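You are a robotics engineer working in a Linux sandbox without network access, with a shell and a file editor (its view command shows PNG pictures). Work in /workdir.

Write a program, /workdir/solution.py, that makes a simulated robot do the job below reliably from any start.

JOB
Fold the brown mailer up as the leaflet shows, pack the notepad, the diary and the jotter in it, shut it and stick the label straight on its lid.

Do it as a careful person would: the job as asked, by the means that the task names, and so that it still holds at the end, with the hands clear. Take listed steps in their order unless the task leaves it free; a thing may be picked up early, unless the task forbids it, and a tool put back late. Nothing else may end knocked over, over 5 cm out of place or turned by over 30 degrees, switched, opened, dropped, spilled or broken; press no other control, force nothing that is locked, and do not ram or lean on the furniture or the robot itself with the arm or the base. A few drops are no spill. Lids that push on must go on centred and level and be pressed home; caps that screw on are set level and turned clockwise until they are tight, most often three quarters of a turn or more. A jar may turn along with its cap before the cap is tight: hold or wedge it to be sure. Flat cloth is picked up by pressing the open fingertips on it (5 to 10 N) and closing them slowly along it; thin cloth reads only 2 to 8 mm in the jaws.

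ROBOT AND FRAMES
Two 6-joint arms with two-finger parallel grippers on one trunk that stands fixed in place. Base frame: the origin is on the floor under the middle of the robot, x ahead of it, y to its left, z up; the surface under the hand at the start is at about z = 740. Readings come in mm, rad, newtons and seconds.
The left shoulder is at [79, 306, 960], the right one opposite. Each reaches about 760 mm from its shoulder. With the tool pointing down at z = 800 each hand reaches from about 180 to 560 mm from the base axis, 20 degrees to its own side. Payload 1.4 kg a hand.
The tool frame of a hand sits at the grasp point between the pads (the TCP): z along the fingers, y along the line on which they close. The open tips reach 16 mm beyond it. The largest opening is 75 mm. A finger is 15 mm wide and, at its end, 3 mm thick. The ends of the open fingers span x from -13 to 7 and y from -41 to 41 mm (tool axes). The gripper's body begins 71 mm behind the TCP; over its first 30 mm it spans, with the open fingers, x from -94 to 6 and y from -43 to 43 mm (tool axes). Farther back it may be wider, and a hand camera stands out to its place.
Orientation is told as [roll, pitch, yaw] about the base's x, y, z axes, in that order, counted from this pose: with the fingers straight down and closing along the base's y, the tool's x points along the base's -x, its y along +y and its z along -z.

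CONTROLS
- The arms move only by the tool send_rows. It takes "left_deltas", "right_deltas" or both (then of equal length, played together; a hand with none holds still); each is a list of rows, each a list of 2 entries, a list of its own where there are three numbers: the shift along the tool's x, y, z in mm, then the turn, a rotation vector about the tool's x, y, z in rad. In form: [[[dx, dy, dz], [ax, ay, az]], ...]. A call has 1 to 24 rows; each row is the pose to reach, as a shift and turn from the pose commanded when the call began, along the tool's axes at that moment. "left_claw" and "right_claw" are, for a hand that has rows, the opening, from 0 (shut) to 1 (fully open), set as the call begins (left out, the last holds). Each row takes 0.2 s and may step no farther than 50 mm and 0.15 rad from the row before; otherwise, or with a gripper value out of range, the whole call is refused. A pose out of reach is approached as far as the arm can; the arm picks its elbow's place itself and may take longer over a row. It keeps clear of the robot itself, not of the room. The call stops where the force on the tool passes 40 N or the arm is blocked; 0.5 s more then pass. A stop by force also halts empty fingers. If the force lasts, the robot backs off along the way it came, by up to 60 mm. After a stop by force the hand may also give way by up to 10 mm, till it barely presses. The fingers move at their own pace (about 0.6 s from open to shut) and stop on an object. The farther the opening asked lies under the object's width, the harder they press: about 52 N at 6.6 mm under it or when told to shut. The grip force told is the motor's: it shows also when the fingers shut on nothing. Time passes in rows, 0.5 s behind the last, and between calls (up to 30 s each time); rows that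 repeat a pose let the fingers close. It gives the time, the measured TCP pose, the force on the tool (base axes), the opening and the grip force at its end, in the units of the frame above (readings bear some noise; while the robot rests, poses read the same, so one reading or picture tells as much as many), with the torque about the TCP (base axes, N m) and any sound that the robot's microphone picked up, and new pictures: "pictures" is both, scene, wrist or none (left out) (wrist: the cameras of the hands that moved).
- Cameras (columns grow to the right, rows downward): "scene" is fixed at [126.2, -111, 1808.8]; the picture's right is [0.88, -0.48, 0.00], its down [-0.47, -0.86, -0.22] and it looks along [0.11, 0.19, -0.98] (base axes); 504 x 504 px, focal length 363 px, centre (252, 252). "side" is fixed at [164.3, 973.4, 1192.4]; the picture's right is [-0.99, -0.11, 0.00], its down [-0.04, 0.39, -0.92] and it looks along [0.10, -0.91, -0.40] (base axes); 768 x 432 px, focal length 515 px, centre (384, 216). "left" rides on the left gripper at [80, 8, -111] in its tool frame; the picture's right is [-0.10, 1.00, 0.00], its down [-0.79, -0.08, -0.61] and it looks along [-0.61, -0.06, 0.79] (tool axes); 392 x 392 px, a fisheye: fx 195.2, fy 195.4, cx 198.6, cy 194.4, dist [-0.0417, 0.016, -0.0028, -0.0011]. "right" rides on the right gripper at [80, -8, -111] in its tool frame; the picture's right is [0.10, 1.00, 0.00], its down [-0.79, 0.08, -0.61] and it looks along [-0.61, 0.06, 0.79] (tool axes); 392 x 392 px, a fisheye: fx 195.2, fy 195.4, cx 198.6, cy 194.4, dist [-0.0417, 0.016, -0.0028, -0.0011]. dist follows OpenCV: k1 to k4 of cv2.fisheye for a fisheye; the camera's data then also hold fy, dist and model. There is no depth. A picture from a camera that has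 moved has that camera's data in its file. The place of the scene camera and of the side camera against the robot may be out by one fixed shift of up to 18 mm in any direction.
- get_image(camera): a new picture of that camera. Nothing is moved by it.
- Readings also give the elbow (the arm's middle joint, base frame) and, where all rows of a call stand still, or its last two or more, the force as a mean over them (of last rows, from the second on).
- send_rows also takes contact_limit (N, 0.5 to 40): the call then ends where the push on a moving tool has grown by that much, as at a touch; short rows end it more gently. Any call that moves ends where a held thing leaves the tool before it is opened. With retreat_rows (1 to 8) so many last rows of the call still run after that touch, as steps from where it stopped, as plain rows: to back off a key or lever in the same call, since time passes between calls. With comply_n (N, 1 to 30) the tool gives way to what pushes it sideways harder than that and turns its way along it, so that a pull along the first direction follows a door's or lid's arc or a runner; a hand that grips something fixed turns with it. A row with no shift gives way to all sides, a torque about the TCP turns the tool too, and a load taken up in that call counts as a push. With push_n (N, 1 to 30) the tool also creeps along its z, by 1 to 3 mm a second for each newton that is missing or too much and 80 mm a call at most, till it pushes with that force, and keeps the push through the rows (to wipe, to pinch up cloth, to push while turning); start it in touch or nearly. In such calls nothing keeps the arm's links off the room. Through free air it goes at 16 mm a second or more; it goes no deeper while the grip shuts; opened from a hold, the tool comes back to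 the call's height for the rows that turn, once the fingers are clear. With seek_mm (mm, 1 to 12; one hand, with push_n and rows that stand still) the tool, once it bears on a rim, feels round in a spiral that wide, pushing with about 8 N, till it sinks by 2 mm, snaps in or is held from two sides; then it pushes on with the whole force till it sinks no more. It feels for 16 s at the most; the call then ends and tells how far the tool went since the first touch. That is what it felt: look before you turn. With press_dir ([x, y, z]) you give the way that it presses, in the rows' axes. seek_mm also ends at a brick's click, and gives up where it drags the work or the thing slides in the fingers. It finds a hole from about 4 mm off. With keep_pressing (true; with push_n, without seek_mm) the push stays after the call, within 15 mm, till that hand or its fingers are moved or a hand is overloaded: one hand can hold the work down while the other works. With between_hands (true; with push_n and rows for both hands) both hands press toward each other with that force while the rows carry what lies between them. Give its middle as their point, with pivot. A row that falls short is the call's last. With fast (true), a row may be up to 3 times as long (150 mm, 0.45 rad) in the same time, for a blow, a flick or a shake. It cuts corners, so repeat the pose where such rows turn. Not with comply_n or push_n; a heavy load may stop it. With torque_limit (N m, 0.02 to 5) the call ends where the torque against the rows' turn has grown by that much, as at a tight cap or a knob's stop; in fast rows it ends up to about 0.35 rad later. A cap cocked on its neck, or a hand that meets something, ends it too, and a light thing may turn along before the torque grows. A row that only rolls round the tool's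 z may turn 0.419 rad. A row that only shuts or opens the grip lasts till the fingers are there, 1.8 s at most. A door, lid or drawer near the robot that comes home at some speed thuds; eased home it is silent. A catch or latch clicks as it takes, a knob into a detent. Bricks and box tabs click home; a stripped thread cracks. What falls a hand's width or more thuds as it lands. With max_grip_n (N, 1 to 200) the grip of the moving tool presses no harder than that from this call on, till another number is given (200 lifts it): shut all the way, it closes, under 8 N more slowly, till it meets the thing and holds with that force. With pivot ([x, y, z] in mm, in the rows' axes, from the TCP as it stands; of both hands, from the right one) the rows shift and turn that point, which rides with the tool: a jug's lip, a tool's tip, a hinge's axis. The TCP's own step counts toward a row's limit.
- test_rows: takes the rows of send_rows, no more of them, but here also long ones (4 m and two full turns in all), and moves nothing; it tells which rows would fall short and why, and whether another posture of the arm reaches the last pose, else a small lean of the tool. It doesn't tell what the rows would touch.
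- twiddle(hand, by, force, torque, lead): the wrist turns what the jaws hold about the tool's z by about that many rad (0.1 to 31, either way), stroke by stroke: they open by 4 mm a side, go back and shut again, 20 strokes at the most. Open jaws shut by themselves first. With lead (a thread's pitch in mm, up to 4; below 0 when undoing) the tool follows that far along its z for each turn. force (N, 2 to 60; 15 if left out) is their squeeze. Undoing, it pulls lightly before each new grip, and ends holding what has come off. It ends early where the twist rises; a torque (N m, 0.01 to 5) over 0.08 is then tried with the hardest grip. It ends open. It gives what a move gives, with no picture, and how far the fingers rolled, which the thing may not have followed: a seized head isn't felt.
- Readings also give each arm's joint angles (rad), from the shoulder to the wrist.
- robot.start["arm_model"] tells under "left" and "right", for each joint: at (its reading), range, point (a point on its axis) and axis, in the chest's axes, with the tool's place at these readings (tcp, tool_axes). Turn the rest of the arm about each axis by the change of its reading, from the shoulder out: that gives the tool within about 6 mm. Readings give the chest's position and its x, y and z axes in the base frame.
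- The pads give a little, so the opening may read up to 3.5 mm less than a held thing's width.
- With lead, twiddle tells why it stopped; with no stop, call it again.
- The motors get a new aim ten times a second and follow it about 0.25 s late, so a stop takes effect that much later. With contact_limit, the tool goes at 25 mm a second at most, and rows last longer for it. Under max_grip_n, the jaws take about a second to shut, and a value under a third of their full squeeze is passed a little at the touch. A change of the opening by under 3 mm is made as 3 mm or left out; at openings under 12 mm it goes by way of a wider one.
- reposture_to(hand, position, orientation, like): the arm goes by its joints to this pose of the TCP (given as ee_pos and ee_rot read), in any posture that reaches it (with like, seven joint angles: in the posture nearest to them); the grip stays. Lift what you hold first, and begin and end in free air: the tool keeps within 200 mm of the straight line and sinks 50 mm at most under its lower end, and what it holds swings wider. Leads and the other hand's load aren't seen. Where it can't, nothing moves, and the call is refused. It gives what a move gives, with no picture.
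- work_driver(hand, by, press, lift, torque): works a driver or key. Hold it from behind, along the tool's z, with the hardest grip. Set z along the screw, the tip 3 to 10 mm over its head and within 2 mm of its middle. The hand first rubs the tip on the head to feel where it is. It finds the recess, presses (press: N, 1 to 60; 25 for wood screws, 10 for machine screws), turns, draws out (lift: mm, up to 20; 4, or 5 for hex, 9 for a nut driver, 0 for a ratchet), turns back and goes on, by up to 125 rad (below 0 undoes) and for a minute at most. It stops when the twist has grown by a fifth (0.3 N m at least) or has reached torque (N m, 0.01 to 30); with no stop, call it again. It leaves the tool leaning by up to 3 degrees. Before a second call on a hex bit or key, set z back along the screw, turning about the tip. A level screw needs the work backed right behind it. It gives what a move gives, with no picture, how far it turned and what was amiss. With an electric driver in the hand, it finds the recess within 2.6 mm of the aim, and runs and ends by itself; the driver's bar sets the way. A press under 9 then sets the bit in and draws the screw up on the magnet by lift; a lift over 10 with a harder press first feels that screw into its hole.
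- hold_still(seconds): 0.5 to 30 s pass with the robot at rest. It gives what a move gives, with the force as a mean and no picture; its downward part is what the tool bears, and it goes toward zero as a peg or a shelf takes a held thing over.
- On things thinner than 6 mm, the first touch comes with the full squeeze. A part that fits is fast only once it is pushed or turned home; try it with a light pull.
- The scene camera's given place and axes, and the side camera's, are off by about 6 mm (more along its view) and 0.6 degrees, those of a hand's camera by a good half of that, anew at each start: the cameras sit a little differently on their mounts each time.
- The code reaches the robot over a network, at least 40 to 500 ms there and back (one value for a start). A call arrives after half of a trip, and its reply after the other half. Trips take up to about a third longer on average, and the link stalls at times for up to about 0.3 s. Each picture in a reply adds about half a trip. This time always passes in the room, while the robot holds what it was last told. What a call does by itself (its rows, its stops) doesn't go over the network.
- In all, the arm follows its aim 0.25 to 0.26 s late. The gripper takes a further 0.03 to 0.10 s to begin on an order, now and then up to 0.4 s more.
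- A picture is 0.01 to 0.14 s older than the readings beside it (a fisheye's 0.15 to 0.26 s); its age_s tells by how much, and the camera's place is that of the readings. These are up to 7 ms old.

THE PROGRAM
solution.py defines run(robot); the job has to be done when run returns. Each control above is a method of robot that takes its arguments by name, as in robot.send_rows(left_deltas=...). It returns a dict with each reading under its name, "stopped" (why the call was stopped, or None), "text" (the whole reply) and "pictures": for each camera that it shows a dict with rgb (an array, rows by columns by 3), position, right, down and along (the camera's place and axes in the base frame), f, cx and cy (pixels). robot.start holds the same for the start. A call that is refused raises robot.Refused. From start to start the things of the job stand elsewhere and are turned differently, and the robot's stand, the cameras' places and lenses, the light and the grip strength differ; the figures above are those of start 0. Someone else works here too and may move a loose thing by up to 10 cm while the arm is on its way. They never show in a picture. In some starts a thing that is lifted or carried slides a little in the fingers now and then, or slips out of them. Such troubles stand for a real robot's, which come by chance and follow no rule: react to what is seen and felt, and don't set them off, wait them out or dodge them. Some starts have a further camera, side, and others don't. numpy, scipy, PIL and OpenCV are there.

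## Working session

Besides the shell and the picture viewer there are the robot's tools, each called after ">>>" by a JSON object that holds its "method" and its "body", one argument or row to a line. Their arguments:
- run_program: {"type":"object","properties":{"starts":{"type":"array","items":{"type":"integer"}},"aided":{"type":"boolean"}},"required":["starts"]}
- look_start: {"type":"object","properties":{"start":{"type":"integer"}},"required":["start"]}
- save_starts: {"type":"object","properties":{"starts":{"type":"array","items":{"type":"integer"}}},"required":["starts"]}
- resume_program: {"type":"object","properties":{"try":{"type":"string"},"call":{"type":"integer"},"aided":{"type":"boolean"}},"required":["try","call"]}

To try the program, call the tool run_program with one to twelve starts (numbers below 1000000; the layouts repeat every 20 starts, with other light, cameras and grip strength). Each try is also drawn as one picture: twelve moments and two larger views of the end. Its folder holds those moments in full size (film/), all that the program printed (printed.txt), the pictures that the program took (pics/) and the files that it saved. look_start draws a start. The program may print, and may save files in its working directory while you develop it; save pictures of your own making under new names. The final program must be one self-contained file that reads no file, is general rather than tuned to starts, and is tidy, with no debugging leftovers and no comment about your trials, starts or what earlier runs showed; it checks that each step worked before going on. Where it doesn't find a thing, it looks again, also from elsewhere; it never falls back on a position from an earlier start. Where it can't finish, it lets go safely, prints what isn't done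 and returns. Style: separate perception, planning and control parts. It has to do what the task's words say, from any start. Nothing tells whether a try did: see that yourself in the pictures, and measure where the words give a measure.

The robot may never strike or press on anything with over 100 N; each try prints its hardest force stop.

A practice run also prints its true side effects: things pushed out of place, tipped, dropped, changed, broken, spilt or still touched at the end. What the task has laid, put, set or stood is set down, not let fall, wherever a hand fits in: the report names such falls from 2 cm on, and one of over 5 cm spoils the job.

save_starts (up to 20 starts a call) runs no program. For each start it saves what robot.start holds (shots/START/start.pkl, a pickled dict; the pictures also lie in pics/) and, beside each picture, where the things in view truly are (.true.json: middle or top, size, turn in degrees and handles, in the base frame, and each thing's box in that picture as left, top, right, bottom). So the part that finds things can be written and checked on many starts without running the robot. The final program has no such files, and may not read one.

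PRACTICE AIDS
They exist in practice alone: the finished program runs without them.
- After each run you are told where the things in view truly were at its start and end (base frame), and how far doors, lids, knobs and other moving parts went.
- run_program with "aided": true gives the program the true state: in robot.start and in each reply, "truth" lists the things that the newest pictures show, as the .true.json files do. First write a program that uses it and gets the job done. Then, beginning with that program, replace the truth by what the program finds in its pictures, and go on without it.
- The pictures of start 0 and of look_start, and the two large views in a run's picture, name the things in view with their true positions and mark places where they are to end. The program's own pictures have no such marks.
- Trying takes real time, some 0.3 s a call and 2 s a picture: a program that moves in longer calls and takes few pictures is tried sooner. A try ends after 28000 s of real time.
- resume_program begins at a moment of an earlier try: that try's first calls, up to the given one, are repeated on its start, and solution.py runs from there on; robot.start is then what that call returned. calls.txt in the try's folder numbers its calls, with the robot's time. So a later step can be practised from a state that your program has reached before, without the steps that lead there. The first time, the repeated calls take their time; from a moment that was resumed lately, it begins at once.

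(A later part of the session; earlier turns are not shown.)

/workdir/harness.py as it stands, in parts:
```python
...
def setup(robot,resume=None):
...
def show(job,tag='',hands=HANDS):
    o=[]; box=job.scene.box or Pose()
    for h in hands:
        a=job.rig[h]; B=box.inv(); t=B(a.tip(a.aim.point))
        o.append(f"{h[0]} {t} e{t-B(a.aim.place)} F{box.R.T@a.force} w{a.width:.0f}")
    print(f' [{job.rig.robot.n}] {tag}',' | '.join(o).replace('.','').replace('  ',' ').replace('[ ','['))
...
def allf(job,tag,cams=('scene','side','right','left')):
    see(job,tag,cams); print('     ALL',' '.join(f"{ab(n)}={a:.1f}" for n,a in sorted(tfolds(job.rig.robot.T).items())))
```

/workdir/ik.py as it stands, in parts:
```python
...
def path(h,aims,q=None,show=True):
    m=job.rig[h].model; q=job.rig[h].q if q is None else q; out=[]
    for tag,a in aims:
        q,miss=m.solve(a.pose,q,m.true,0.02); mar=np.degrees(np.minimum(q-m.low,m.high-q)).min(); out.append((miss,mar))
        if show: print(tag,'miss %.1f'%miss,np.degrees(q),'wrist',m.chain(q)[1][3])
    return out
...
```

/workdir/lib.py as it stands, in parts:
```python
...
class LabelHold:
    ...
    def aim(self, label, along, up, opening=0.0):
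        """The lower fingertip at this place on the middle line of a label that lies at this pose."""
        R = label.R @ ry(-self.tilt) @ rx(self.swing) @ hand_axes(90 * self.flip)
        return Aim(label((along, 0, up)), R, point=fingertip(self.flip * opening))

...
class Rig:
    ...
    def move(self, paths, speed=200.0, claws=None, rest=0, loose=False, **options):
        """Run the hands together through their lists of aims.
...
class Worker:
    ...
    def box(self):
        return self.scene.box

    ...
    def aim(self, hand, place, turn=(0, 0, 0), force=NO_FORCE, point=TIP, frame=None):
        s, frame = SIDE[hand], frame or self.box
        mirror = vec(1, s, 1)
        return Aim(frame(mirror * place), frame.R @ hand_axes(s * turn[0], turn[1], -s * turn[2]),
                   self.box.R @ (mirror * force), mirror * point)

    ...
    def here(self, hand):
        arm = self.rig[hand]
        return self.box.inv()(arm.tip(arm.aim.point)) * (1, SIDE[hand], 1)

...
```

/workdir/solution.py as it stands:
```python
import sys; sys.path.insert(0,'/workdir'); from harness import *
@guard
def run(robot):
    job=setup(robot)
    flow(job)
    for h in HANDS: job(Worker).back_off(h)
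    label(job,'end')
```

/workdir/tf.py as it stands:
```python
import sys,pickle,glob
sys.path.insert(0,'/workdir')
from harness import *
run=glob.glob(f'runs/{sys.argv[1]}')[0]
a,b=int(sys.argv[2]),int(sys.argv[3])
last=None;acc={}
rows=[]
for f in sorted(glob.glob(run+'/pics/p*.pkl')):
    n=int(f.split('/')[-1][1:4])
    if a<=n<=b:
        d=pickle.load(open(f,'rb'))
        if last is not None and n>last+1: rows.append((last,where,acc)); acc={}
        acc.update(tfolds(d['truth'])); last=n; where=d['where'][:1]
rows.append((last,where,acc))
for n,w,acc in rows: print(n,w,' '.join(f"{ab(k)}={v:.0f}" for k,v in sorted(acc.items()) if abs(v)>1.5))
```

```bash
cd /workdir && cat src/f_control.py src/g_worker.py src/l_run.py
```

```text
# =============================================================================
# Control
# =============================================================================

class Failed(Exception):
    """A step did not work."""


class Blocked(Failed):
    """A move was stopped or fell short."""


class Arm:
    """One arm's state: what was read last, what is aimed at and what was commanded for it."""

    LEEWAY = 0.35       # rad by which the hand may be turned otherwise than aimed, at the edge of its reach
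    LEAD = 108.0        # mm by which the command may lie beyond the hand; with more, the arm counts as blocked

    def __init__(self, start, hand):
        self.hand = hand
        self.model = ArmModel(start, hand)
        self.q = self.model.at.copy()
        self.read(start)
        self.restart(self.reading)

    def read(self, reply):
        h = self.hand
        R = Rotation.from_euler("xyz", reply[f"{h}_ee_rot"]).as_matrix() @ TOOL_DOWN
        self.reading = Pose(reply[f"{h}_ee_pos"], R)
        self.q = self.model.solve(self.reading, np.array(reply[f"{h}_joint angles"])[JOINTS])
        self.width = reply[f"{h}_width"]
        self.force = np.array(reply[f"{h}_ft_force"], float)

    def restart(self, command=None):
        """Take the arm's present place as its aim; after a stop, its command is known only roughly."""
        self.command, self.adrift = command or self.reading, command is None
        self.aim_q, self.slack = self.q.copy(), np.zeros(6)
        self.aim = Aim(self.tip(), self.pose.R)

    def has_let_up(self):
        """Whether it does not exert the force that it aims at; a stop of one arm may halt the other too."""
        return -self.force @ self.aim.force <= 0.4 * self.aim.force @ self.aim.force

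    def advance(self, rows, short):
        """Note that these rows have been run, the last one but for so many mm if it fell short."""
        before = rows[-2][3] if len(rows) > 1 else self.command
        self.aim, self.aim_q, self.slack, self.command = rows[-1]
        if short is not None:
            self.command = self.command.toward(before, min(1.0, short / (self.command.gap(before)[0] + 1e-6)))
            self.adrift = True

    @property
    def pose(self):
        return self.model.true(self.q)

    def tip(self, point=TIP):
        return self.pose(point)

    def route(self, aim):
        """Aims on the straight line to this one, the hand turning the way that its joints allow."""
        goal, start = self.model.reach(aim, self.LEEWAY), self.aim.pose(aim.point)
        if goal is None:
            raise Blocked(f"the {self.hand} hand cannot reach {aim.place.round()}")
        return [Aim(start + share * (aim.place - start), self.model.true(self.aim_q + share * (goal - self.aim_q)).R,
                    point=aim.point) for share in (0.25, 0.5, 0.75)] + [aim]

    def commands(self, aims):
        """For each aim: the joints it needs, the lead against their friction, and the pose to command."""
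        q, slack, out = self.aim_q, self.slack, []
        for aim in aims:
            new = self.model.follow(aim, q, self.LEEWAY)
            if new is None:
                raise Blocked(f"the {self.hand} hand cannot reach {aim.place.round()}")
            slack = np.clip(slack + (new - q) / np.radians(0.2), -1, 1)
            q = new
            give = self.model.give(q, aim)
            lead = self.model.told(q).gap(self.model.told(q + give))[0]
            joints = q + FRICTION * slack + give * min(1.0, self.LEAD * (0.85 if self.adrift else 1) / (lead + 1e-6))
            out.append((aim, q, slack, self.model.told(np.clip(joints, self.model.low, self.model.high))))
        return out

    def deltas(self, rows):
        """Rows as the robot takes them: from the pose commanded now."""
        steps = [self.command.inv() @ row[3] for row in rows]
        return [[step.p.tolist(), rotvec(step.R).tolist()] for step in steps]


class Rig:
    """Both arms, moved by true poses and forces."""

    ROW_TIME, ROW_SHIFT, ROW_TURN, ROWS = 0.2, 48.0, 0.145, 24
    NEAR_MISS = 4.5     # mm by which a row may fall short

    def __init__(self, robot):
        self.robot = robot
        self.arms = {hand: Arm(robot.start, hand) for hand in HANDS}
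        self.gains = {name: white_balance(data["rgb"]) for name, data in robot.start["pictures"].items()}
        self.clicks = 0

    def __getitem__(self, hand):
        return self.arms[hand]

    def picture(self, camera):
        return Picture(camera, self.robot.get_image(camera=camera)["pictures"][camera], self.gains[camera])

    def move(self, paths, speed=200.0, claws=None, rest=0, loose=False, **options):
        """Run the hands together through their lists of aims.

        Claws are openings in mm; loose tells that the work may come loose in the fingers without harm.
        """
        paths = {h: p if isinstance(p, list) else [p] for h, p in paths.items()}
        for h, path in paths.items():
            idle = not (self[h].aim.force.any() or path[0].force.any())
            if self[h].adrift and idle and self[h].tip()[2] > TABLE_Z + 80:
                self.settle(h)
        rows = self._rows(paths, speed)
        plan = {h: self[h].commands(aims + aims[-1:] * rest) for h, aims in rows.items()}
        self._send(plan, claws or {}, options, loose)

    def grip(self, hand, opening, rows=3, **options):
        arm = self[hand]
        self._send({hand: [(arm.aim, arm.aim_q, arm.slack, arm.command)] * rows}, {hand: opening}, options)

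    def can_follow(self, hand, aims):
        """Whether the robot finds the way through these aims in reach and clear of its own body."""
        arm = self[hand]
        try:
            rows = arm.commands(self._rows({hand: arm.route(aims[0]) + aims[1:]}, 200.0)[hand])
        except Blocked:
            return False
        rows = [rows[i] for i in np.unique(np.linspace(0, len(rows) - 1, self.ROWS).round().astype(int))]
        return "every row is in reach" in self.robot.test_rows(**{f"{hand}_deltas": arm.deltas(rows)})["text"]

    def settle(self, hand):
        """In free air: command a hand to where it is, so that its command is known exactly again."""
        arm = self[hand]
        there = arm.reading
        turn = Rotation.from_matrix(there.R @ TOOL_DOWN).as_euler("xyz")
        with suppress(self.robot.Refused):
            reply = self.robot.reposture_to(hand=hand, position=there.p.tolist(), orientation=turn.tolist(),
                                            like=np.insert(arm.q, 2, 0.0).tolist())
            arm.read(reply)
            arm.restart(None if reply["stopped"] else there)

    def _rows(self, paths, speed):
        rows = {h: [] for h in paths}
        now = {h: self[h].aim for h in paths}
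        for leg in range(max(map(len, paths.values()))):
            goals = {h: path[min(leg, len(path) - 1)] for h, path in paths.items()}
            count = 1
            for h, goal in goals.items():
                shift, turn = Pose(now[h].pose(goal.point), now[h].R).gap(Pose(goal.place, goal.R))
                count = max(count, shift / min(speed * self.ROW_TIME, 40.0), turn / 0.12,
                            np.linalg.norm(goal.force - now[h].force) / 3.0)
            count = int(np.ceil(count))
            for h, goal in goals.items():
                rows[h] += [now[h].toward(goal, (i + 1) / count) for i in range(count)]
            now = goals
        return rows

    def _split_long_rows(self, plan):
        last = {h: self[h].command for h in plan}
        out = {h: [] for h in plan}
        for row in zip(*plan.values()):
            row = dict(zip(plan, row))
            gaps = np.array([last[h].gap(row[h][3]) for h in plan])
            count = max(1, int(np.ceil((gaps / (self.ROW_SHIFT, self.ROW_TURN)).max())))
            for h in plan:
                out[h] += [row[h][:3] + (last[h].toward(row[h][3], (i + 1) / count),) for i in range(count)]
                last[h] = row[h][3]
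        return out

    def _holds(self, plan):
        """The aims of the hands that only hold the work down while these rows are run."""
        def stays(h):
            return len(plan) > 1 and all(np.allclose(aim.place, self[h].aim.place) for aim, *_ in plan[h])

        return {h: arm.aim for h, arm in self.arms.items() if arm.aim.force.any() and (h not in plan or stays(h))}

    def _send(self, plan, claws, options, loose=False, resumes=4):
        """Send the rows; go on with the rest of them after a near miss or a harmless stop."""
        holds = self._holds(plan)
        harmless = [f"({h} hand)" for h in holds] + ["left the tool"] * loose
        plan = self._split_long_rows(plan)
        for first in range(0, len(next(iter(plan.values()))), self.ROWS):
            call = dict(options)
            for h, rows in plan.items():
                call[f"{h}_deltas"] = self[h].deltas(rows[first:first + self.ROWS])
                if h in claws:
                    call[f"{h}_claw"] = float(np.clip(claws[h] / FULL_OPENING, 0, 1))
            reply = self.robot.send_rows(**call)
            self.clicks += reply["text"].count("click")
            for arm in self.arms.values():
                arm.read(reply)
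            if reply["stopped"]:
                halted = [h for h, arm in self.arms.items() if h in plan or arm.has_let_up()]
                for h in halted:
                    self[h].restart()
                for h in holds.keys() & halted:
                    self.move({h: holds[h]})
                row = re.search(r"row (\d+)", reply["stopped"])
                if not (row and resumes and any(words in reply["stopped"] for words in harmless)):
                    raise Blocked(reply["stopped"])
                rest = {h: self[h].commands([aim for aim, *_ in rows[first + int(row[1]) - 1:]]) for h, rows in plan.items()}
                return self._send(rest, claws, options, loose, resumes - 1)
            short = re.search(r"(left|right) hand out of reach.*?row (\d+).*?short by ([\d.]+) mm", reply["text"])
            count = first + (int(short[2]) if short else self.ROWS)
            for h, rows in plan.items():
                self[h].advance(rows[first:count], float(short[3]) if short and h == short[1] else None)
            if short:
                if float(short[3]) > self.NEAR_MISS or not resumes:
                    raise Blocked(f"the {short[1]} hand falls short")
                return self._send({h: rows[count:] for h, rows in plan.items()}, claws, options, loose, resumes - 1)


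# =============================================================================
# The steps of the job
# =============================================================================

OUTER_PAD = fingertip(FULL_OPENING)


class Worker:
    """Moves that all steps share.

    Places are in the mailer's frame, told for the left hand and mirrored for the right.  A turn is the hand's
    yaw, then how far its fingers swing forward and inward.
    """

    DRAG_PLAY = 8.0     # mm that the fingertips move against each other before the mailer turns with them

    def __init__(self, rig, scene):
        self.rig, self.scene = rig, scene

    @property
    def box(self):
        return self.scene.box

    @property
    def folds(self):
        return self.scene.folds

    def aim(self, hand, place, turn=(0, 0, 0), force=NO_FORCE, point=TIP, frame=None):
        s, frame = SIDE[hand], frame or self.box
        mirror = vec(1, s, 1)
        return Aim(frame(mirror * place), frame.R @ hand_axes(s * turn[0], turn[1], -s * turn[2]),
                   self.box.R @ (mirror * force), mirror * point)

    def by(self, hand, aim, shift):
        return aim.shifted(self.box.R @ (vec(1, SIDE[hand], 1) * shift))

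    def here(self, hand):
        arm = self.rig[hand]
        return self.box.inv()(arm.tip(arm.aim.point)) * (1, SIDE[hand], 1)

    def pinches(self, hand, layers=1):
        """Whether the fingers are shut on so many layers of card."""
        return CARD * (layers - 0.7) < self.rig[hand].width < CARD * (layers + 1)

    def touch(self, aims):
        """Set fingertips down gently where they are aimed."""
        self.rig.move({hand: aim.shifted((0, 0, 9)) for hand, aim in aims.items()}, speed=100)
        self.rig.move({hand: aim.shifted((0, 0, -3)) for hand, aim in aims.items()}, speed=15, rest=1)

    def press(self, hands, newtons):
        arms = [self.rig[hand] for hand in hands]
        self.rig.move({a.hand: Aim(a.tip(a.aim.point), a.aim.R, (0, 0, -newtons), a.aim.point) for a in arms})

    def hold(self, hand, place, turn, newtons):
        self.touch({hand: self.aim(hand, place, turn)})
        self.press([hand], newtons)

    def lift_off(self, hands, rise):
        aims = {hand: self.rig[hand].aim.relaxed() for hand in hands}
        self.rig.move({hand: [aim, aim.shifted((0, 0, rise))] for hand, aim in aims.items()})

    def let_go(self, hand, opening=30, back=60):
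        """Stop pressing, open the fingers and draw them back along themselves."""
        arm = self.rig[hand]
        self.rig.move({hand: arm.aim.relaxed()}, rest=1)
        self.rig.grip(hand, opening)
        self.rig.move({hand: arm.aim.shifted(-back * arm.aim.R[:, 2])})

    def braced(self, hand, aims, share=0.8, pull=0.0):
        """The working hand's aims, and those of the other hand, which holds the mailer against them."""
        holder = self.rig[OTHER[hand]].aim
        pushes = [-share * aim.force - pull * self.box.R[:, 0] for aim in aims]
        return {hand: aims, OTHER[hand]: [holder.shifted(0, (*push[:2], holder.force[2])) for push in pushes]}

    def slide(self, paths):
        """Take what the fingertips press on through these places, then make up for the arms' give."""
        rig, aims = self.rig, {}
        for hand, places in paths.items():
            aim = rig[hand].aim
            aims[hand] = [Aim(b, aim.R, aim.force + 2 * (b - a) / (np.linalg.norm(b - a) + 0.5))
                          for a, b in zip([aim.place, *places], places)]
        rig.move(aims, speed=60, rest=1)
        for _ in range(2):
            short = {hand: (places[-1] - rig[hand].tip()) * (1, 1, 0) for hand, places in paths.items()}
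            if max(map(np.linalg.norm, short.values())) > 3:
                rig.move({hand: rig[hand].aim.shifted(d) for hand, d in short.items()}, speed=40, rest=1)
        rig.move({hand: Aim(rig[hand].tip(), rig[hand].aim.R) for hand in paths})

    def drag(self, route, spot):
        """Slide the mailer through these poses, one fingertip of each hand pressing on this spot, and look again."""
        aims = {}
        for hand in HANDS:
            places = [pose(vec(1, SIDE[hand], 1) * spot) for pose in (self.box, *route)]
            R = plan_press(self.rig[hand].model, hand, places)
            if R is None:
                raise Failed("the mailer is out of reach")
            aims[hand] = Aim(places[0], R)
        self.rig.move({hand: self.rig[hand].route(aim.shifted((0, 0, 70))) for hand, aim in aims.items()},
                      claws=dict.fromkeys(HANDS, 0))
        self.touch(aims)
        self.press(HANDS, 6)
        held = {hand: self.box.inv()(self.rig[hand].aim.place) for hand in HANDS}
        most = np.degrees(self.DRAG_PLAY / spot[1])
        beyond = route[-1] @ Pose(R=rz(np.clip(route[-1].yaw - self.box.yaw, -most, most)))
        self.slide({hand: [pose(held[hand]) for pose in sweep(self.box, *route[:-1], beyond)[1:]] for hand in HANDS})
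        self.scene.box = route[-1]
        self.lift_off(HANDS, 70)
        self.scene.locate()

    def hold_side_wall(self, hand):
        rig, turn = self.rig, (0, 25, 0)
        if rig[hand].aim.force.any():
            self.press([hand], 1)
            rig.grip(hand, rig[hand].width + 16)
        else:
            self.travel(hand, self.aim(hand, (-40, 105, 130), turn), claws={hand: 40})
            rig.move({hand: self.aim(hand, (-12, 105, 75), turn)})
        rig.move({hand: self.aim(hand, (-5, 105, 30), turn)}, speed=100, rest=1)
        rig.grip(hand, 0, 4, max_grip_n=200)
        if not self.pinches(hand, 3):
            raise Failed(f"the {hand} wall is not caught")

    def carry(self, hand, goal):
        """Slide the box to the goal by the wall that this hand pinches, and leave it there."""
        arm = self.rig[hand]
        held = self.box.inv() @ Pose(arm.tip(), arm.aim.R)
        aims = [Aim(pose.p + (0, 0, 3), pose.R) for pose in (self.box.toward(goal, s) @ held for s in (0, 0.5, 1))]
        self.rig.move({hand: aims + [aims[-1].shifted((0, 0, -3), (0, 0, -3))]}, speed=80, rest=1)
        self.scene.box = goal
        self.let_go(hand, 30, 80)
        self.step_aside(hand)

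    def keep_box_in_place(self):
        """Slide the open box back to where it is packed, if it has been moved from there."""
        goal = Stations(self.scene).packing
        if not self.stands_at(goal, 30, 12):
            hand = LEFT if self.box.p[1] > goal.p[1] + 40 else RIGHT
            self.step_aside(OTHER[hand])
            self.hold_side_wall(hand)
            self.carry(hand, goal)
            self.scene.locate()

    def stands_at(self, goal, distance=10.0, angle=4.0):
        shift, turn = self.box.gap(goal)
        return shift < distance and turn < np.radians(angle)

    def look_at(self, hand, point):
        """Pictures of a point from close above it."""
        arm = self.rig[hand]
        shoulder = arm.model.points[0]
        x, y = (point - shoulder)[:2]
        reach, heading = np.hypot(x, y), rz(np.degrees(np.arctan2(y, x)))
        place = (*(shoulder + np.clip(reach, 240, 530) * heading[:, 0])[:2], point[2] + 125)
        self.travel(hand, Aim(place, heading @ hand_axes(0, np.interp(reach, (340, 530), (0, 38)), 0)))
        return self.scene.look(hand, "scene")

    def travel(self, hand, aim, **options):
        self.rig.move({hand: self.rig[hand].route(aim)}, rest=1, **options)

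    def step_aside(self, hand):
        self.travel(hand, Aim((320, 330 * SIDE[hand], TABLE_Z + 200), hand_axes()))

    def back_off(self, hand):
        """Free a hand from whatever it touches and lift it clear, by whichever way is open."""
        rig, arm = self.rig, self.rig[hand]
        with suppress(Blocked):
            rig.move({hand: Aim(arm.tip(), arm.pose.R)})
        with suppress(Blocked):
            if 1 < arm.width < 45:
                rig.grip(hand, arm.width + 25)
        ways = [-arm.aim.R[:, 2], vec(0, 0, 1), vec(0, SIDE[hand], 1), vec(1, 0, 1), vec(0, SIDE[hand], 0)]
        for stride in range(4):
            if stride and arm.tip()[2] > TABLE_Z + 130:
                break
            for way in ways[bool(stride):]:
                with suppress(Blocked):
                    rig.move({hand: arm.aim.shifted(38 * unit(way))})
                    break

    def repeat(self, what, hand, act, done, expected=(), tries=3):
        """Do something with a hand and look at the mailer, until it has worked."""
        other = self.rig[OTHER[hand]]
        for _ in range(tries):
            holding = other.aim
            try:
                act()
            except Blocked:
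                if holding.force.any():
                    self.rig.move({other.hand: Aim(other.tip(holding.point), holding.R, holding.force, holding.point)})
                self.back_off(hand)
                if not holding.force.any():
                    self.back_off(other.hand)
                self.scene.locate(dict(expected), {})
            else:
                self.scene.locate(dict(expected))
            if done():
                return
        raise Failed(what)

    def fold(self, crease, least, hand, act, expected, tries=3):
        """Repeat a move until a crease is seen to be folded by at least so much."""
        if self.folds[crease] < least:
            self.repeat(f"the {crease} crease does not stay folded", hand, act, lambda: self.folds[crease] >= least,
                        expected, tries)

    def start_over(self, creases):
        """Clear both hands and see where the mailer is and how these creases stand."""
        for hand in sorted(HANDS, key=lambda h: np.linalg.norm(self.rig[h].aim.force)):
            self.back_off(hand)
        if self.box:
            loose = {crease: self.folds[crease] for crease in creases if crease not in self.scene.locked}
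            self.scene.locate(*[on_the(hand, side) for hand in HANDS if f"{hand} outer" in loose
                                for side in (SPRUNG_SIDE, STANDING_SIDE)], loose)


class Surveyor(Worker):
    """Finds the things, and calibrates the arms and the cameras on the flat blank."""

    LOOKOUTS = ((320, 330), (450, 300), (330, 450), (420, 170))
    FAR_SPOTS = ((620, 400), (480, 600), (640, 200))
    VIEWS = (((0, 150, 130), (0, 0, 0)), ((-20, 130, 110), (-70, 0, 35)), ((70, 130, 110), (-25, 25, 20)),
             ((10, 130, 100), (30, 0, 40)), ((-30, 170, 110), (-50, -10, 5)), ((30, 100, 100), (0, 10, 15)))
    CLOSE_VIEWS = (((20, 100, 40), (-45, 15, 25)), ((0, 90, 35), (0, 0, 10)))

    def survey(self):
        scene = self.scene
        pictures = self.calibrate() or self.calibrate()
        if not pictures:
            raise Failed("the flat mailer is not found lying still")
        far = (self.look_at(hand, vec(x, y * SIDE[hand], TABLE_Z + 60)) for hand in HANDS for x, y in self.FAR_SPOTS)
        for count, more in enumerate(chain(self.look_round(), far)):
            pictures += more
            scene.books = {book: find_book(pictures, book) for book in BOOKS}
            scene.label = find_label(pictures)
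            if count and scene.label and all(scene.books.values()):
                outlines = [laid(self.box, panel[3]) for panel in PANELS.values()]
                scene.table = FreeTable(pictures, outlines + [footprint(p, BOOK + 8) for p in scene.books.values()])
                return
        raise Failed("not found: " + ", ".join(n for n, p in {**scene.books, "label": scene.label}.items() if not p))

    def look_round(self):
        for x, y in self.LOOKOUTS:
            self.rig.move({hand: self.rig[hand].route(Aim((x, y * SIDE[hand], TABLE_Z + 200), hand_axes()))
                           for hand in HANDS}, rest=1, claws=dict.fromkeys(HANDS, 0))
            yield self.scene.look("scene", *HANDS)

    def calibrate(self):
        """Gives the hand cameras' pictures, or None if the blank is not seen or has been moved meanwhile."""
        rig, scene, first = self.rig, self.scene, []
        for more in self.look_round():
            first += more
            scene.box = find_blank(first)
            if scene.box:
                break
        else:
            return None
        scene.calibration = calibration = Calibration({hand: rig[hand].model for hand in HANDS}, scene.box)
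        calibration.add(first[-3:-2])
        x, y = np.clip(scene.box.p[0], 330, 370), scene.box.p[1]
        pictures = []
        for views, frame in ((self.VIEWS, on_table(x, 0.6 * y, 0)), (self.CLOSE_VIEWS, on_table(x, y, 0))):
            for view in views:
                rig.move({hand: self.aim(hand, *view, frame=frame) for hand in HANDS}, rest=1)
                pictures += scene.look(*HANDS)
                calibration.add(pictures[-2:])
        calibration.add(first[-2:])
        self.lift_off(HANDS, 110)
        for picture in pictures:
            picture.pose = calibration.camera(picture)
        scene.box = calibration.mailer
        now, _, share = track(next(self.look_round()), [0.5, 1.5, 1.5], scene.box, scene.folds, (), 24)
        return pictures if share > 0.3 and self.stands_at(now, 5, 2) else None


# =============================================================================
# The job
# =============================================================================

# What is to be done, by whom and how, and the creases that may have moved if it goes wrong.
STEPS = (("find the things", Surveyor, Surveyor.survey, ()),
         ("slide the books out of the way", Packer, Packer.make_room, ()),
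         ("lay the blank straight", BoxFolder, BoxFolder.place_blank, ()),
         ("raise the back wall", BoxFolder, BoxFolder.raise_back_wall, ("back", "left wing")),
         ("raise the front wall", BoxFolder, BoxFolder.raise_front_wall, ("tilt", "front", "back")),
         ("fold the ears in", BoxFolder, BoxFolder.fold_ears, ("front", "back")),
         ("fold the right wall", BoxFolder, BoxFolder.fold_right_wall, ("back", "lid", *on_the(RIGHT, SPRUNG_SIDE))),
         ("fold the left wall", BoxFolder, BoxFolder.fold_left_wall, ("back", "lid", *on_the(LEFT, SPRUNG_SIDE))),
         ("pack the books", Packer, Packer.pack, ()),
         ("fold the lid's flaps", LidCloser, LidCloser.fold_flaps, ("lid", "tuck", "left wing", "right wing")),
         ("shut the lid", LidCloser, LidCloser.shut, ("lid", "tuck", "left wing", "right wing")),
         ("stick the label on", Labeller, Labeller.stick, ()))


def persist(worker, step, creases, tries=3):
    """Do a step; where it goes wrong, clear the hands, look again and take it up from how things then are."""
    for _ in range(tries - 1):
        try:
            return step(worker)
        except Failed as trouble:
            print(f"Trying again: {trouble}.")
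            worker.start_over(creases)
    return step(worker)


def run(robot):
    rig = Rig(robot)
    scene = Scene(rig)
    for index, (_, worker, step, creases) in enumerate(STEPS):
        try:
            persist(worker(rig, scene), step, creases)
        except (Failed, robot.Refused) as trouble:
            print(f"Stopped: {trouble}.")
            print("Not done:", "; ".join(left[0] for left in STEPS[index:]) + ".")
            break
    else:
        print("The mailer is folded, packed, shut and labelled.")
    for hand in HANDS:
        with suppress(robot.Refused):
            Worker(rig, scene).back_off(hand)
```

```bash
cd /workdir && python3 tf.py 157_start97 215 315; ls runs/157_start97/pics | tail -40; cat harness.py
```

```text
220 ['fold_ears'] front=90 Lbe=89 Lfe=89 Rbe=90
230 ['fold_right_wall'] back=34 front=91 Lbe=89 Lfe=89 Rfe=88
241 ['fold_right_wall'] back=34 front=91 Lbe=89 Lfe=89 Rbe=89 Rfe=88 Ro=38
249 ['fold_right_wall'] back=88 front=91 Lbe=89 Lw=2 Rbe=89 Rfe=88 Ro=37
255 ['beside_flap'] back=92 Lbe=89 Lfe=89 Lw=3 lid=-4
269 ['leave_side'] back=92 Lbe=89 Lw=4 lid=-2 Rfe=88 Ri=65 Ro=52 Rt=38
273 ['beside_flap'] back=92 Lbe=89 Lfe=89 Lw=4 lid=-2 Ri=65 Ro=52 Rt=38
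288 ['leave_side'] back=92 Lbe=89 Lfe=89 Lw=5 lid=-2 Rfe=88 Ri=68 Rt=38
292 ['beside_flap'] back=92 Lbe=89 Lfe=89 Lw=4 lid=-2 Ri=68 Ro=52 Rt=38
307 ['leave_side'] back=91 Lbe=89 Lfe=89 Lw=4 lid=-2 Rfe=88 Ri=70 Rt=38
311 ['beside_flap'] back=91 Lbe=89 Lfe=89 Lw=4 lid=-2 Ri=70 Ro=52 Rt=38
p340_right.pkl
p340_right.png
p349_scene.pkl
p349_scene.png
p350_left.pkl
p350_left.png
p351_right.pkl
p351_right.png
p359_scene.pkl
p359_scene.png
p360_left.pkl
p360_left.png
p361_right.pkl
p361_right.png
p374_scene.pkl
p374_scene.png
p375_left.pkl
p375_left.png
p376_right.pkl
p376_right.png
p384_scene.pkl
p384_scene.png
p385_left.pkl
p385_left.png
p386_right.pkl
p386_right.png
p394_scene.pkl
p394_scene.png
p395_left.pkl
p395_left.png
p396_right.pkl
p396_right.png
p397_exc_side.png
p397_side.pkl
p398_exc_scene.png
p398_scene.pkl
p399_exc_left.png
p399_left.pkl
p400_exc_right.png
p400_right.pkl
import sys,pickle,glob,cv2,os,time,inspect,traceback,numpy as np
import lib
from lib import *
L,R=HANDS
class Job:
    def __init__(s,robot): s.rig=Rig(robot); s.scene=Scene(s.rig); s.offset=Pose(); s.tf={}; s.tb=None
    def __call__(s,W): return W(s.rig,s.scene)
class Rec:
    """dev wrapper: counts calls, logs, keeps pictures with truth"""
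    def __init__(s,robot,n=0):
        s.rb=robot; s.start=robot.start; s.Refused=robot.Refused; s.n=n; s.T=[]; s.job=None; s.tag=''
    def _do(s,name,kw):
        if s.job is not None and name not in('get_image','test_rows'): dump(s.job,f'ck/{s.n}.pkl')
        r=getattr(s.rb,name)(**kw); s.n+=1; s.last=r
        for c,p in (r.get('pictures') or {}).items():
            cv2.imwrite(f'pics/p{s.n:03d}{s.tag}_{c}.png',p['rgb'][...,::-1])
            pickle.dump(dict(pic=p,truth=r.get('truth'),box=s.job.scene.box,folds=dict(s.job.scene.folds),where=stack()),open(f'pics/p{s.n:03d}_{c}.pkl','wb'))
        if r.get('pictures'): s.T+=r.get('truth') or []
        if name=='send_rows':
            ex=[l for l in r['text'].split('\n') if l and not l.startswith(('time_s','left_','right_','chest','stops so far')) and 'allow a turn' not in l]
            if ex: print(f'   [{s.n}] {"/".join(stack()[:2])}:',' | '.join(ex)[:170])
        return r
    def __getattr__(s,name): return lambda **kw:s._do(name,kw)
SKIP={'persist','move','grip','<lambda>','repeat','fold','attempt','_send','_do','picture','look','<listcomp>','send','stack','run','go','locate','_locate','flow','<genexpr>','<module>','w','snap','see'}
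def stack(): return [f.function for f in inspect.stack(0) if f.function not in SKIP and f.filename.endswith(('lib.py','solution.py'))]
def dump(job,f):
    os.makedirs('ck',exist_ok=True); rec=job.rig.robot; job.rig.robot=None; pickle.dump((rec.n,job),open(f,'wb')); job.rig.robot=rec
J=[]
def setup(robot,resume=None):
    sys.stdout=open('log.txt','w',buffering=1); np.set_printoptions(precision=0,suppress=True,linewidth=200); os.makedirs('pics',exist_ok=True)
    if resume:
        f=f'ck/{resume[1]}' if isinstance(resume[1],int) else f'ck_{resume[1]}'
        n,job=pickle.load(open(glob.glob(f'/workdir/runs/{resume[0]}*/{f}.pkl')[0],'rb')); rec=Rec(robot,n); job.rig.robot=rec
        for a in job.rig.arms.values(): a.__dict__.setdefault('adrift',False)
        [job.scene.__dict__.setdefault(*x) for x in (('packed',0),('labelled',False))]
        print('resumed at',n,'off',round(np.linalg.norm(np.array(robot.start['left_ee_pos'])-job.rig['left'].reading.p),1))
    else:
        rec=Rec(robot); job=Job(rec)
    rec.job=job; J[:]=[job]
    return job
def guard(f):
    def run(robot):
        try: f(robot)
        except Exception as e:
            tb=traceback.extract_tb(e.__traceback__); print('EXC',type(e).__name__,str(e)[:160],[(t.name,t.lineno) for t in tb if t.name not in SKIP][-4:])
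            if J:
                try: show(J[0],'at exc'); see(J[0],'exc',('side','scene','left','right'))
                except Exception as e2: print(e2)
        print('END')
    return run
def flow(job,first=0,last=99):
    for i,(name,W,step,creases) in enumerate(STEPS):
        if first<=i<=last:
            print(f'== {i} {step.__name__} @{job.rig.robot.n}'); dump(job,f'ck_{i}.pkl'); persist(job(W),step,creases)
            if i==0: align(job); S=Stations(job.scene); print('  stations',S.raising.p[:2],S.folding.p[:2],S.rolling.p[:2],S.packing.p[:2])
    dump(job,f'ck_{min(last+1,len(STEPS))}.pkl'); print(f'== done @{job.rig.robot.n} cpu {time.process_time():.0f}')
def show(job,tag='',hands=HANDS):
    o=[]; box=job.scene.box or Pose()
    for h in hands:
        a=job.rig[h]; B=box.inv(); t=B(a.tip(a.aim.point))
        o.append(f"{h[0]} {t} e{t-B(a.aim.place)} F{box.R.T@a.force} w{a.width:.0f}")
    print(f' [{job.rig.robot.n}] {tag}',' | '.join(o).replace('.','').replace('  ',' ').replace('[ ','['))
SH={'front wall':'front','back wall':'back','lid':'lid'}
for h in HANDS:
    for a,b in (('front ear','front ear'),('back ear','back ear'),('outer wall','outer'),('wall top','top'),('inner wall','inner'),('lid wing','wing')): SH[f'{h} {a}']=f'{h} {b}'
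def tfolds(truth): return {SH.get(t['name'][13:],'tuck' if 'now' in t else None):t['now'] for t in truth or [] if 'now' in t}
def ab(n): return n if ' ' not in n else n[0].upper()+''.join(w[0] for w in n.split()[1:])
def brief(f): return ' '.join(f"{ab(n)}={a:.0f}" for n,a in sorted(f.items()))
CEN={'back':(88,0),'front':(-87.7,0),'lid':(174.2,0),'tuck':(257,0),'floor':(0,0)}
for h,s in SIDE.items():
    for n,c in (('back ear',(86.7,131)),('front ear',(-86.7,131)),('inner',(0,201.5)),('wing',(175.6,118.5)),('outer',(0,137.4)),('top',(0,169.8))): CEN[f'{h} {n}']=(c[0],s*c[1])
def tstate(T,box,folds):
    seen=tfolds(T); miss=[n for n in CREASES if n not in seen]; obs={}
    for t in T:
        if 'now' in t: obs[SH.get(t['name'][13:],'tuck')]=t
        if t['name']=='brown mailer': obs['floor']=t
    def st(x): return Pose(box.p+x[:3],rot(x[3:6]*.01)@box.R),dict(seen,**{n:folds.get(n,0)+a for n,a in zip(miss,x[6:])})
    def res(x):
        B,f=st(x); P=panel_poses(f); r=[x[6:]*.01,x[:6]*1e-4]
        for n,t in obs.items():
            r.append((B@P[n])((*CEN[n],1.5))-t['centre']-vec(0,0,.5))
            if n!='floor': r.append(50*((B@P[n]).R@vec(*PANELS[n][2],0)-t['axis']))
        return np.concatenate(r)
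    return st(least_squares(res,np.zeros(6+len(miss))).x)
def truth(job,T):
    """true box (model frame, as locate gives it), tilt, roll, folds seen"""
    B,f=tstate(T,job.offset.inv()@job.scene.box,job.tf); B=job.offset@B; v=B.R[:,1]; yaw=np.degrees(np.arctan2(-v[0],v[1]))
    u=rz(-yaw)@B.R[:,0]; tilt=np.degrees(np.arctan2(-u[2],u[0]))
    return on_table(*(B((59,0,1.5))[:2]-rz(yaw)[:2,0]*(59+1.5*np.sin(np.radians(tilt)))),yaw),tilt,np.degrees(np.arcsin(v[2])),f,tfolds(T)
def report(job,T,tag):
    if not tfolds(T): return print('  ',tag,'no truth')
    B,tilt,roll,f,seen=truth(job,T); sc=job.scene; e=B.inv()@sc.box
    ch={n:a for n,a in seen.items() if abs(a-job.tf.get(n,0))>2.5}; job.tf={**job.tf,**seen}
    err={n:sc.folds[n] for n,a in seen.items() if abs(sc.folds[n]-a)>6}
    if abs(sc.folds['tilt']-tilt)>3: err['tilt']=sc.folds['tilt']
    print(f'  [{job.rig.robot.n}] {tag} ({B.p[0]:.0f},{B.p[1]:.0f},{B.yaw:.0f})'+(f' tilt{tilt:.0f}' if abs(tilt)>2 else '')+(f' roll{roll:.0f}' if abs(roll)>2 else ''),brief(ch),
          (f'ERR({e.p[0]:.0f},{e.p[1]:.0f},{e.yaw:.0f})' if np.linalg.norm(e.p)>2.5 or abs(e.yaw)>1.2 else ''),('THINKS '+brief(err)) if err and tag.startswith('loc') else '',f'm{sc.match:.2f}' if getattr(sc,'match',1)<.33 else '')
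def see(job,tag,cams=('side','scene')):
    rec=job.rig.robot; rec.tag='_'+tag; rec.T=[]
    for c in cams:
        if c in job.rig.gains: rec.get_image(camera=c)
    rec.tag=''; report(job,rec.T,tag); return {t['name']:t for t in rec.T}
_loc=Scene.locate; SHARES=[]; _tr=lib.track
def _track(*a):
    r=_tr(*a); SHARES.append(r[2]); return r
lib.track=_track
def _locate(sc,*a,**k):
    rec=sc.rig.robot; rec.T=[]; SHARES.clear(); _loc(sc,*a,**k); sc.match=max(SHARES)
    if not rec.T: print(f'  [{rec.n}] loc {(stack()+[""])[0]} ({sc.box.p[0]:.0f},{sc.box.p[1]:.0f},{sc.box.yaw:.0f})',brief({n:sc.folds[n] for g in a for n in g}),f'm{sc.match:.2f}')
    if rec.T: report(rec.job,rec.T,'loc '+(stack()+[''])[0])
Scene.locate=_locate
def align(job):
    rec=job.rig.robot; T=rec.T[-60:]
    if not T: return
    B,_=tstate(T,job.scene.box,{}); job.offset=job.scene.box@on_table(*B.p[:2],B.yaw).inv(); N={t['name']:t for t in rec.T}
    print('  offset',(job.offset(B.p)-B.p)[:2],round(job.offset.yaw,1),'errs',[thing(job,N,n,p) for n,p in {**job.scene.books,'label':job.scene.label}.items()])
def thing(job,N,n,p):
    if n not in N: return '?'
    t=N[n]; d=p.p-job.offset(t['centre']); return f"{d[0]:.0f},{d[1]:.0f},{wrap(p.yaw-t['yaw']-job.offset.yaw-90*(n=='label'),180):.0f}"
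_sight=Packer.sight
def sight(w,book,*a):
    rec=w.rig.robot; rec.T=[]; before=w.scene.books[book]; r=_sight(w,book,*a); p=w.scene.books[book]
    print(f'  [{rec.n}] {stack()[0]} {book} {p.p[:2]} {p.yaw:.0f} moved {np.linalg.norm(p.p-before.p):.0f} err',thing(rec.job,{t['name']:t for t in rec.T},book,p)); return r
Packer.sight=sight
_pk=Packer.lies_packed
def packed(w,book,layer):
    rec=w.rig.robot; rec.T=[]; r=_pk(w,book,layer); N={t['name']:t for t in rec.T}; t=N.get(book)
    print(f'  [{rec.n}] packed {book}',r,t and (w.box.inv()(rec.job.offset(t['centre'])),round(wrap(t['yaw']-w.box.yaw-90,180)),t['tilt'])); return r
Packer.lies_packed=packed
def label(job,tag,cams=('scene','side','left')):
    t=see(job,tag,cams).get('label'); B=job.scene.box
    print('     label',t and (B.inv()(job.offset(t['centre'])),round(t['yaw']+90-B.yaw,1),t.get('tilt')))
_fr=lib.fit_label
def fr(P,pose,**k):
    r=_fr(P,pose,**k); e=pose.inv()@r[0]; print(f'  [{J[0].rig.robot.n}] rect {stack()[0]} ({e.p[0]:.1f},{e.p[1]:.1f},{e.yaw:.1f}) drop {r[1]:.2f}',*[('true',pose.inv()(J[0].offset(t['centre']))) for t in (J[0].rig.robot.T[-40:])[::-1] if t['name']=='label'][:1]) if J else 0; return r
lib.fit_label=fr
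_pl=Labeller.prepare
def pl(w):
    h=_pl(w); s=w.box; print('   hold',h.tilt,h.swing,h.flip,'station',s.p[:2],round(s.yaw),'label',w.scene.label.p[:2],round(w.scene.label.yaw)) if J else 0; return h
Labeller.prepare=pl
_lw=Labeller.left_way
def lw(w,ways):
    ways=list(ways); r=_lw(w,ways); print('   left way',[x is r for x in ways].index(True)) if J else 0; return r
Labeller.left_way=lw
WATCH={}   # function name -> cameras to look with after each move
_mv=Rig._send
def send(rig,plan,claws,options,*a):
    st=stack()
    try: _mv(rig,plan,claws,options,*a)
    finally:
        hit=[n for n in st if n in WATCH]
        if hit:
            show(rig.robot.job,st[0])
            if WATCH[hit[0]]: see(rig.robot.job,st[0],WATCH[hit[0]])
Rig._send=send

def _binit(e,*a):
    Exception.__init__(e,*a)
    if J: print('   BLOCKED',str(a[0])[:70],'/'.join([n for n in stack() if n not in('_binit','commands','route')][:2]))
Blocked.__init__=_binit
def allf(job,tag,cams=('scene','side','right','left')):
    see(job,tag,cams); print('     ALL',' '.join(f"{ab(n)}={a:.1f}" for n,a in sorted(tfolds(job.rig.robot.T).items())))
```

```bash
cd /workdir && ls runs/157_start97/pics | grep png | awk -F_ '{n=substr($1,2)+0; if (n>=250 && n<=312) print}' | tr '\n' ' '; cat > solution.py <<'EOF'
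import sys; sys.path.insert(0,'/workdir')
from harness import *
@guard
def run(robot):
    job=setup(robot,('157_start97',260))
    w=job(BoxFolder); rig=job.rig; hand=R
    upright = (0, np.interp(w.box.p[0], (372, 390), (22, 30)), 0)
    print(w.box.p, w.box.yaw, upright)
    allf(job,'pinched')
    grip = w.here(hand)
    for lean in (0,-16,-23):
        rig.move({hand: w.aim(hand, grip, (*upright[:2], lean), (0, 0, -16))}, rest=2); show(job,f'lean{lean}')
        allf(job,f'lean{-lean}')
EOF
```

```text
p253_scene.png p254_left.png p255_right.png p267_scene.png p268_left.png p269_right.png p271_scene.png p272_left.png p273_right.png p286_scene.png p287_left.png p288_right.png p290_scene.png p291_left.png p292_right.png p305_scene.png p306_left.png p307_right.png p309_scene.png p310_left.png p311_right.png 
```

>>> {"method": "resume_program", "body": {
  "try": "157_start97",
  "call": 260,
  "aided": true
}}

```text
start 97: the program ran to its end; ended at 408 s after 19 calls; force stops 0; side effects: order box lid is still touched; order box left dust is still touched; order box right side is still touched; order box right inner is still touched; picture: runs/158_start97/film.png
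truly, at the start (base frame, mm): brown mailer middle [413.0, 83.0, 741.0], turned -108.0 degrees; notepad middle [314.0, 399.0, 748.0], turned 102.0 degrees; brown mailer inside top [416.0, 82.0, 743.0], turned -108.0 degrees; diary middle [488.0, 427.0, 748.0], turned 89.0 degrees; jotter middle [627.0, 350.0, 748.0], turned -63.0 degrees; label middle [421.0, -219.0, 815.0], turned -97.0 degrees; brown mailer left front ear middle [370.0, 235.0, 741.0], turned to -0.0 degrees (shut 90.0, open 0.0); label feeder middle [459.0, -223.0, 777.0], turned -97.0 degrees; brown mailer left wall top middle [465.0, 245.0, 741.0], turned to 0.0 degrees (shut 90.0, open 0.0); brown mailer left inner wall middle [474.0, 275.0, 741.0], turned to 0.0 degrees (shut 90.0, open 0.0); brown mailer left outer wall middle [455.0, 214.0, 741.0], turned to 0.0 degrees (shut 90.0, open 0.0); brown mailer front wall middle [329.0, 110.0, 741.0], turned to 0.0 degrees (shut 90.0, open 0.0); brown mailer right inner wall middle [351.0, -108.0, 741.0], turned to 0.0 degrees (shut 90.0, open 0.0); brown mailer left back ear middle [535.0, 182.0, 741.0], turned to 0.0 degrees (shut 90.0, open 0.0); brown mailer right wall top middle [361.0, -78.0, 741.0], turned to 0.0 degrees (shut 90.0, open 0.0); brown mailer right front ear middle [290.0, -15.0, 741.0], turned to -0.0 degrees (shut 90.0, open 0.0)
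truly, at the end (base frame, mm): brown mailer middle [394.0, 155.0, 741.0], turned -89.0 degrees; notepad middle [312.0, 429.0, 748.0], turned 103.0 degrees; diary middle [488.0, 427.0, 748.0], turned 89.0 degrees; jotter middle [471.0, 565.0, 748.0], turned -63.0 degrees; label middle [421.0, -219.0, 815.0], turned -97.0 degrees; brown mailer right outer wall middle [396.0, 47.0, 771.0], turned to 90.5 degrees (shut 90.0, open 0.0); brown mailer right inner wall middle [396.0, 54.0, 773.0], turned to 110.3 degrees (shut 90.0, open 0.0); brown mailer left lid wing middle [447.0, 275.0, 858.0], turned to 5.2 degrees (shut 90.0, open 0.0); brown mailer right wall top middle [396.0, 51.0, 801.0], turned to 69.7 degrees (shut 90.0, open 0.0); brown mailer lid middle [452.0, 157.0, 857.0], turned to -1.6 degrees (shut 90.0, open 0.0); brown mailer left back ear middle [424.0, 261.0, 769.0], turned to 89.2 degrees (shut 90.0, open 0.0); brown mailer front wall middle [335.0, 154.0, 770.0], turned to 91.2 degrees (shut 90.0, open 0.0); brown mailer right lid wing middle [455.0, 38.0, 858.0], turned to -1.5 degrees (shut 90.0, open 0.0); brown mailer tuck flap middle [452.0, 157.0, 940.0], turned to 0.0 degrees (shut 90.0, open 0.0); brown mailer back wall middle [452.0, 157.0, 771.0], turned to 91.3 degrees (shut 90.0, open 0.0); brown mailer left front ear middle [359.0, 260.0, 769.0], turned to 88.8 degrees (shut 90.0, open 0.0)
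truly, parts that move: brown mailer left front ear turns from 90 (shut) to 0 (open) degrees: -0 at the start, -78.9 to 172 on the way, 88.8 at the end; brown mailer left wall top turns from 90 (shut) to 0 (open) degrees: 0 at the start, 0 to 0.3 on the way, 0.2 at the end; brown mailer left inner wall turns from 90 (shut) to 0 (open) degrees: 0 at the start, 0 to 0 on the way, -0 at the end; brown mailer left outer wall turns from 90 (shut) to 0 (open) degrees: 0 at the start, 0 to 0.9 on the way, 0.1 at the end; brown mailer front wall turns from 90 (shut) to 0 (open) degrees: 0 at the start, 0 to 162 on the way, 91.2 at the end; brown mailer right inner wall turns from 90 (shut) to 0 (open) degrees: 0 at the start, 0 to 112.3 on the way, 110.3 at the end; brown mailer left back ear turns from 90 (shut) to 0 (open) degrees: 0 at the start, 0 to 172 on the way, 89.2 at the end; brown mailer right wall top turns from 90 (shut) to 0 (open) degrees: 0 at the start, 0 to 73.3 on the way, 69.7 at the end
```

```bash
cd /workdir && cat runs/158_start97/log.txt | cut -c1-260; ls runs/158_start97/pics | grep png | tr '\n' ' '
```

```text
resumed at 260 off 0.5
[391. 150. 740.] 3.6288251755541316 (0, np.float64(30.0), 0)
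  [264] pinched (391,151,3) Ri=112 Ro=90 Rt=68   
     ALL back=91.5 front=91.1 Lbe=89.2 Lw=3.3 lid=-2.0 Rbe=89.6 Rfe=89.6 Ri=111.8 Ro=90.1 Rt=68.3 Rw=-1.5 tuck=0.0
 [265] lean0 l [56 78 102] e[-9 5 -7] F[3 0 19] w2 | r [-19 -105  16] e[-4 1 -3] F[3 5 15] w8
  [269] lean0 (391,151,3)    
     ALL back=91.5 front=91.1 Lbe=89.2 Lw=3.3 lid=-2.0 Rfe=89.6 Ri=112.3 Ro=90.1 Rt=67.7 Rw=-1.5 tuck=0.0
 [270] lean-16 l [56 79 102] e[-9 5 -7] F[4 0 19] w2 | r [-21 -106  14] e[-6 0 -5] F[-7 -13 18] w16
  [274] lean16 (389,152,2)  ERR(2,-2,2)  
     ALL back=91.3 front=91.1 Lbe=89.2 Lfe=88.8 Lw=4.3 lid=-1.8 Rfe=90.0 Ri=110.9 Ro=90.5 Rt=69.1 Rw=-1.5 tuck=0.0
 [275] lean-23 l [56 79 102] e[-9 5 -7] F[3 1 19] w2 | r [-24 -106  13] e[-10 -0 -5] F[-7 -15 17] w22
  [279] lean23 (388,153,1)  ERR(3,-3,3)  
     ALL back=91.3 front=91.2 Lbe=89.2 Lfe=88.8 Lw=5.2 lid=-1.6 Ri=110.3 Ro=90.5 Rt=69.7 Rw=-1.5 tuck=0.0
END
298_scene.png 299_side.png 300_right.png 301_left.png 303_scene.png 304_side.png 305_right.png 306_left.png 308_scene.png 309_side.png 310_right.png 311_left.png 313_scene.png 314_side.png 315_right.png 316_left.png p261_pinched_scene.png p262_pinched_side.png p263_pinched_right.png p264_pinched_left.png p266_lean0_scene.png p267_lean0_side.png p268_lean0_right.png p269_lean0_left.png p271_lean16_scene.png p272_lean16_side.png p273_lean16_right.png p274_lean16_left.png p276_lean23_scene.png p277_lean23_side.png p278_lean23_right.png p279_lean23_left.png 
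```

```bash
cd /workdir && cat mont.py | head -30; python3 mont.py 158_start97 3 420 p263_pinched_right p273_lean16_right p278_lean23_right p264_pinched_left p274_lean16_left p279_lean23_left
```

```text
import sys,cv2,glob,os,numpy as np
# mont.py run cols height item[:x0,y0,x1,y1] ...   item = glob in runs/<run>*/pics (or a path); writes v/a.png
run,cols,H=sys.argv[1],int(sys.argv[2]),int(sys.argv[3]); ims=[]
if os.path.exists('/workdir/v/a.png'): os.remove('/workdir/v/a.png')
for a in sys.argv[4:]:
    f,*c=a.split(':')
    for f in sorted(glob.glob(f) if '/' in f else glob.glob(f'/workdir/runs/{run}*/pics/{f}.png')):
        im=cv2.imread(f)
        if c: x0,y0,x1,y1=map(int,c[0].split(',')); im=im[y0:y1,x0:x1]
        im=(255*(im/255.)**.8).astype(np.uint8)
        im=cv2.resize(im,(int(im.shape[1]*H/im.shape[0]),H),interpolation=cv2.INTER_CUBIC if H>im.shape[0] else cv2.INTER_AREA)
        cv2.putText(im,f.split('/')[-1][:-4],(3,14),0,.5,(0,255,255),1); ims.append(im)
rows=[np.hstack(ims[i:i+cols]) for i in range(0,len(ims),cols)]; W=max(r.shape[1] for r in rows)
cv2.imwrite('/workdir/v/a.png',np.vstack([np.pad(r,((0,0),(0,W-r.shape[1]),(0,0))) for r in rows]))
```

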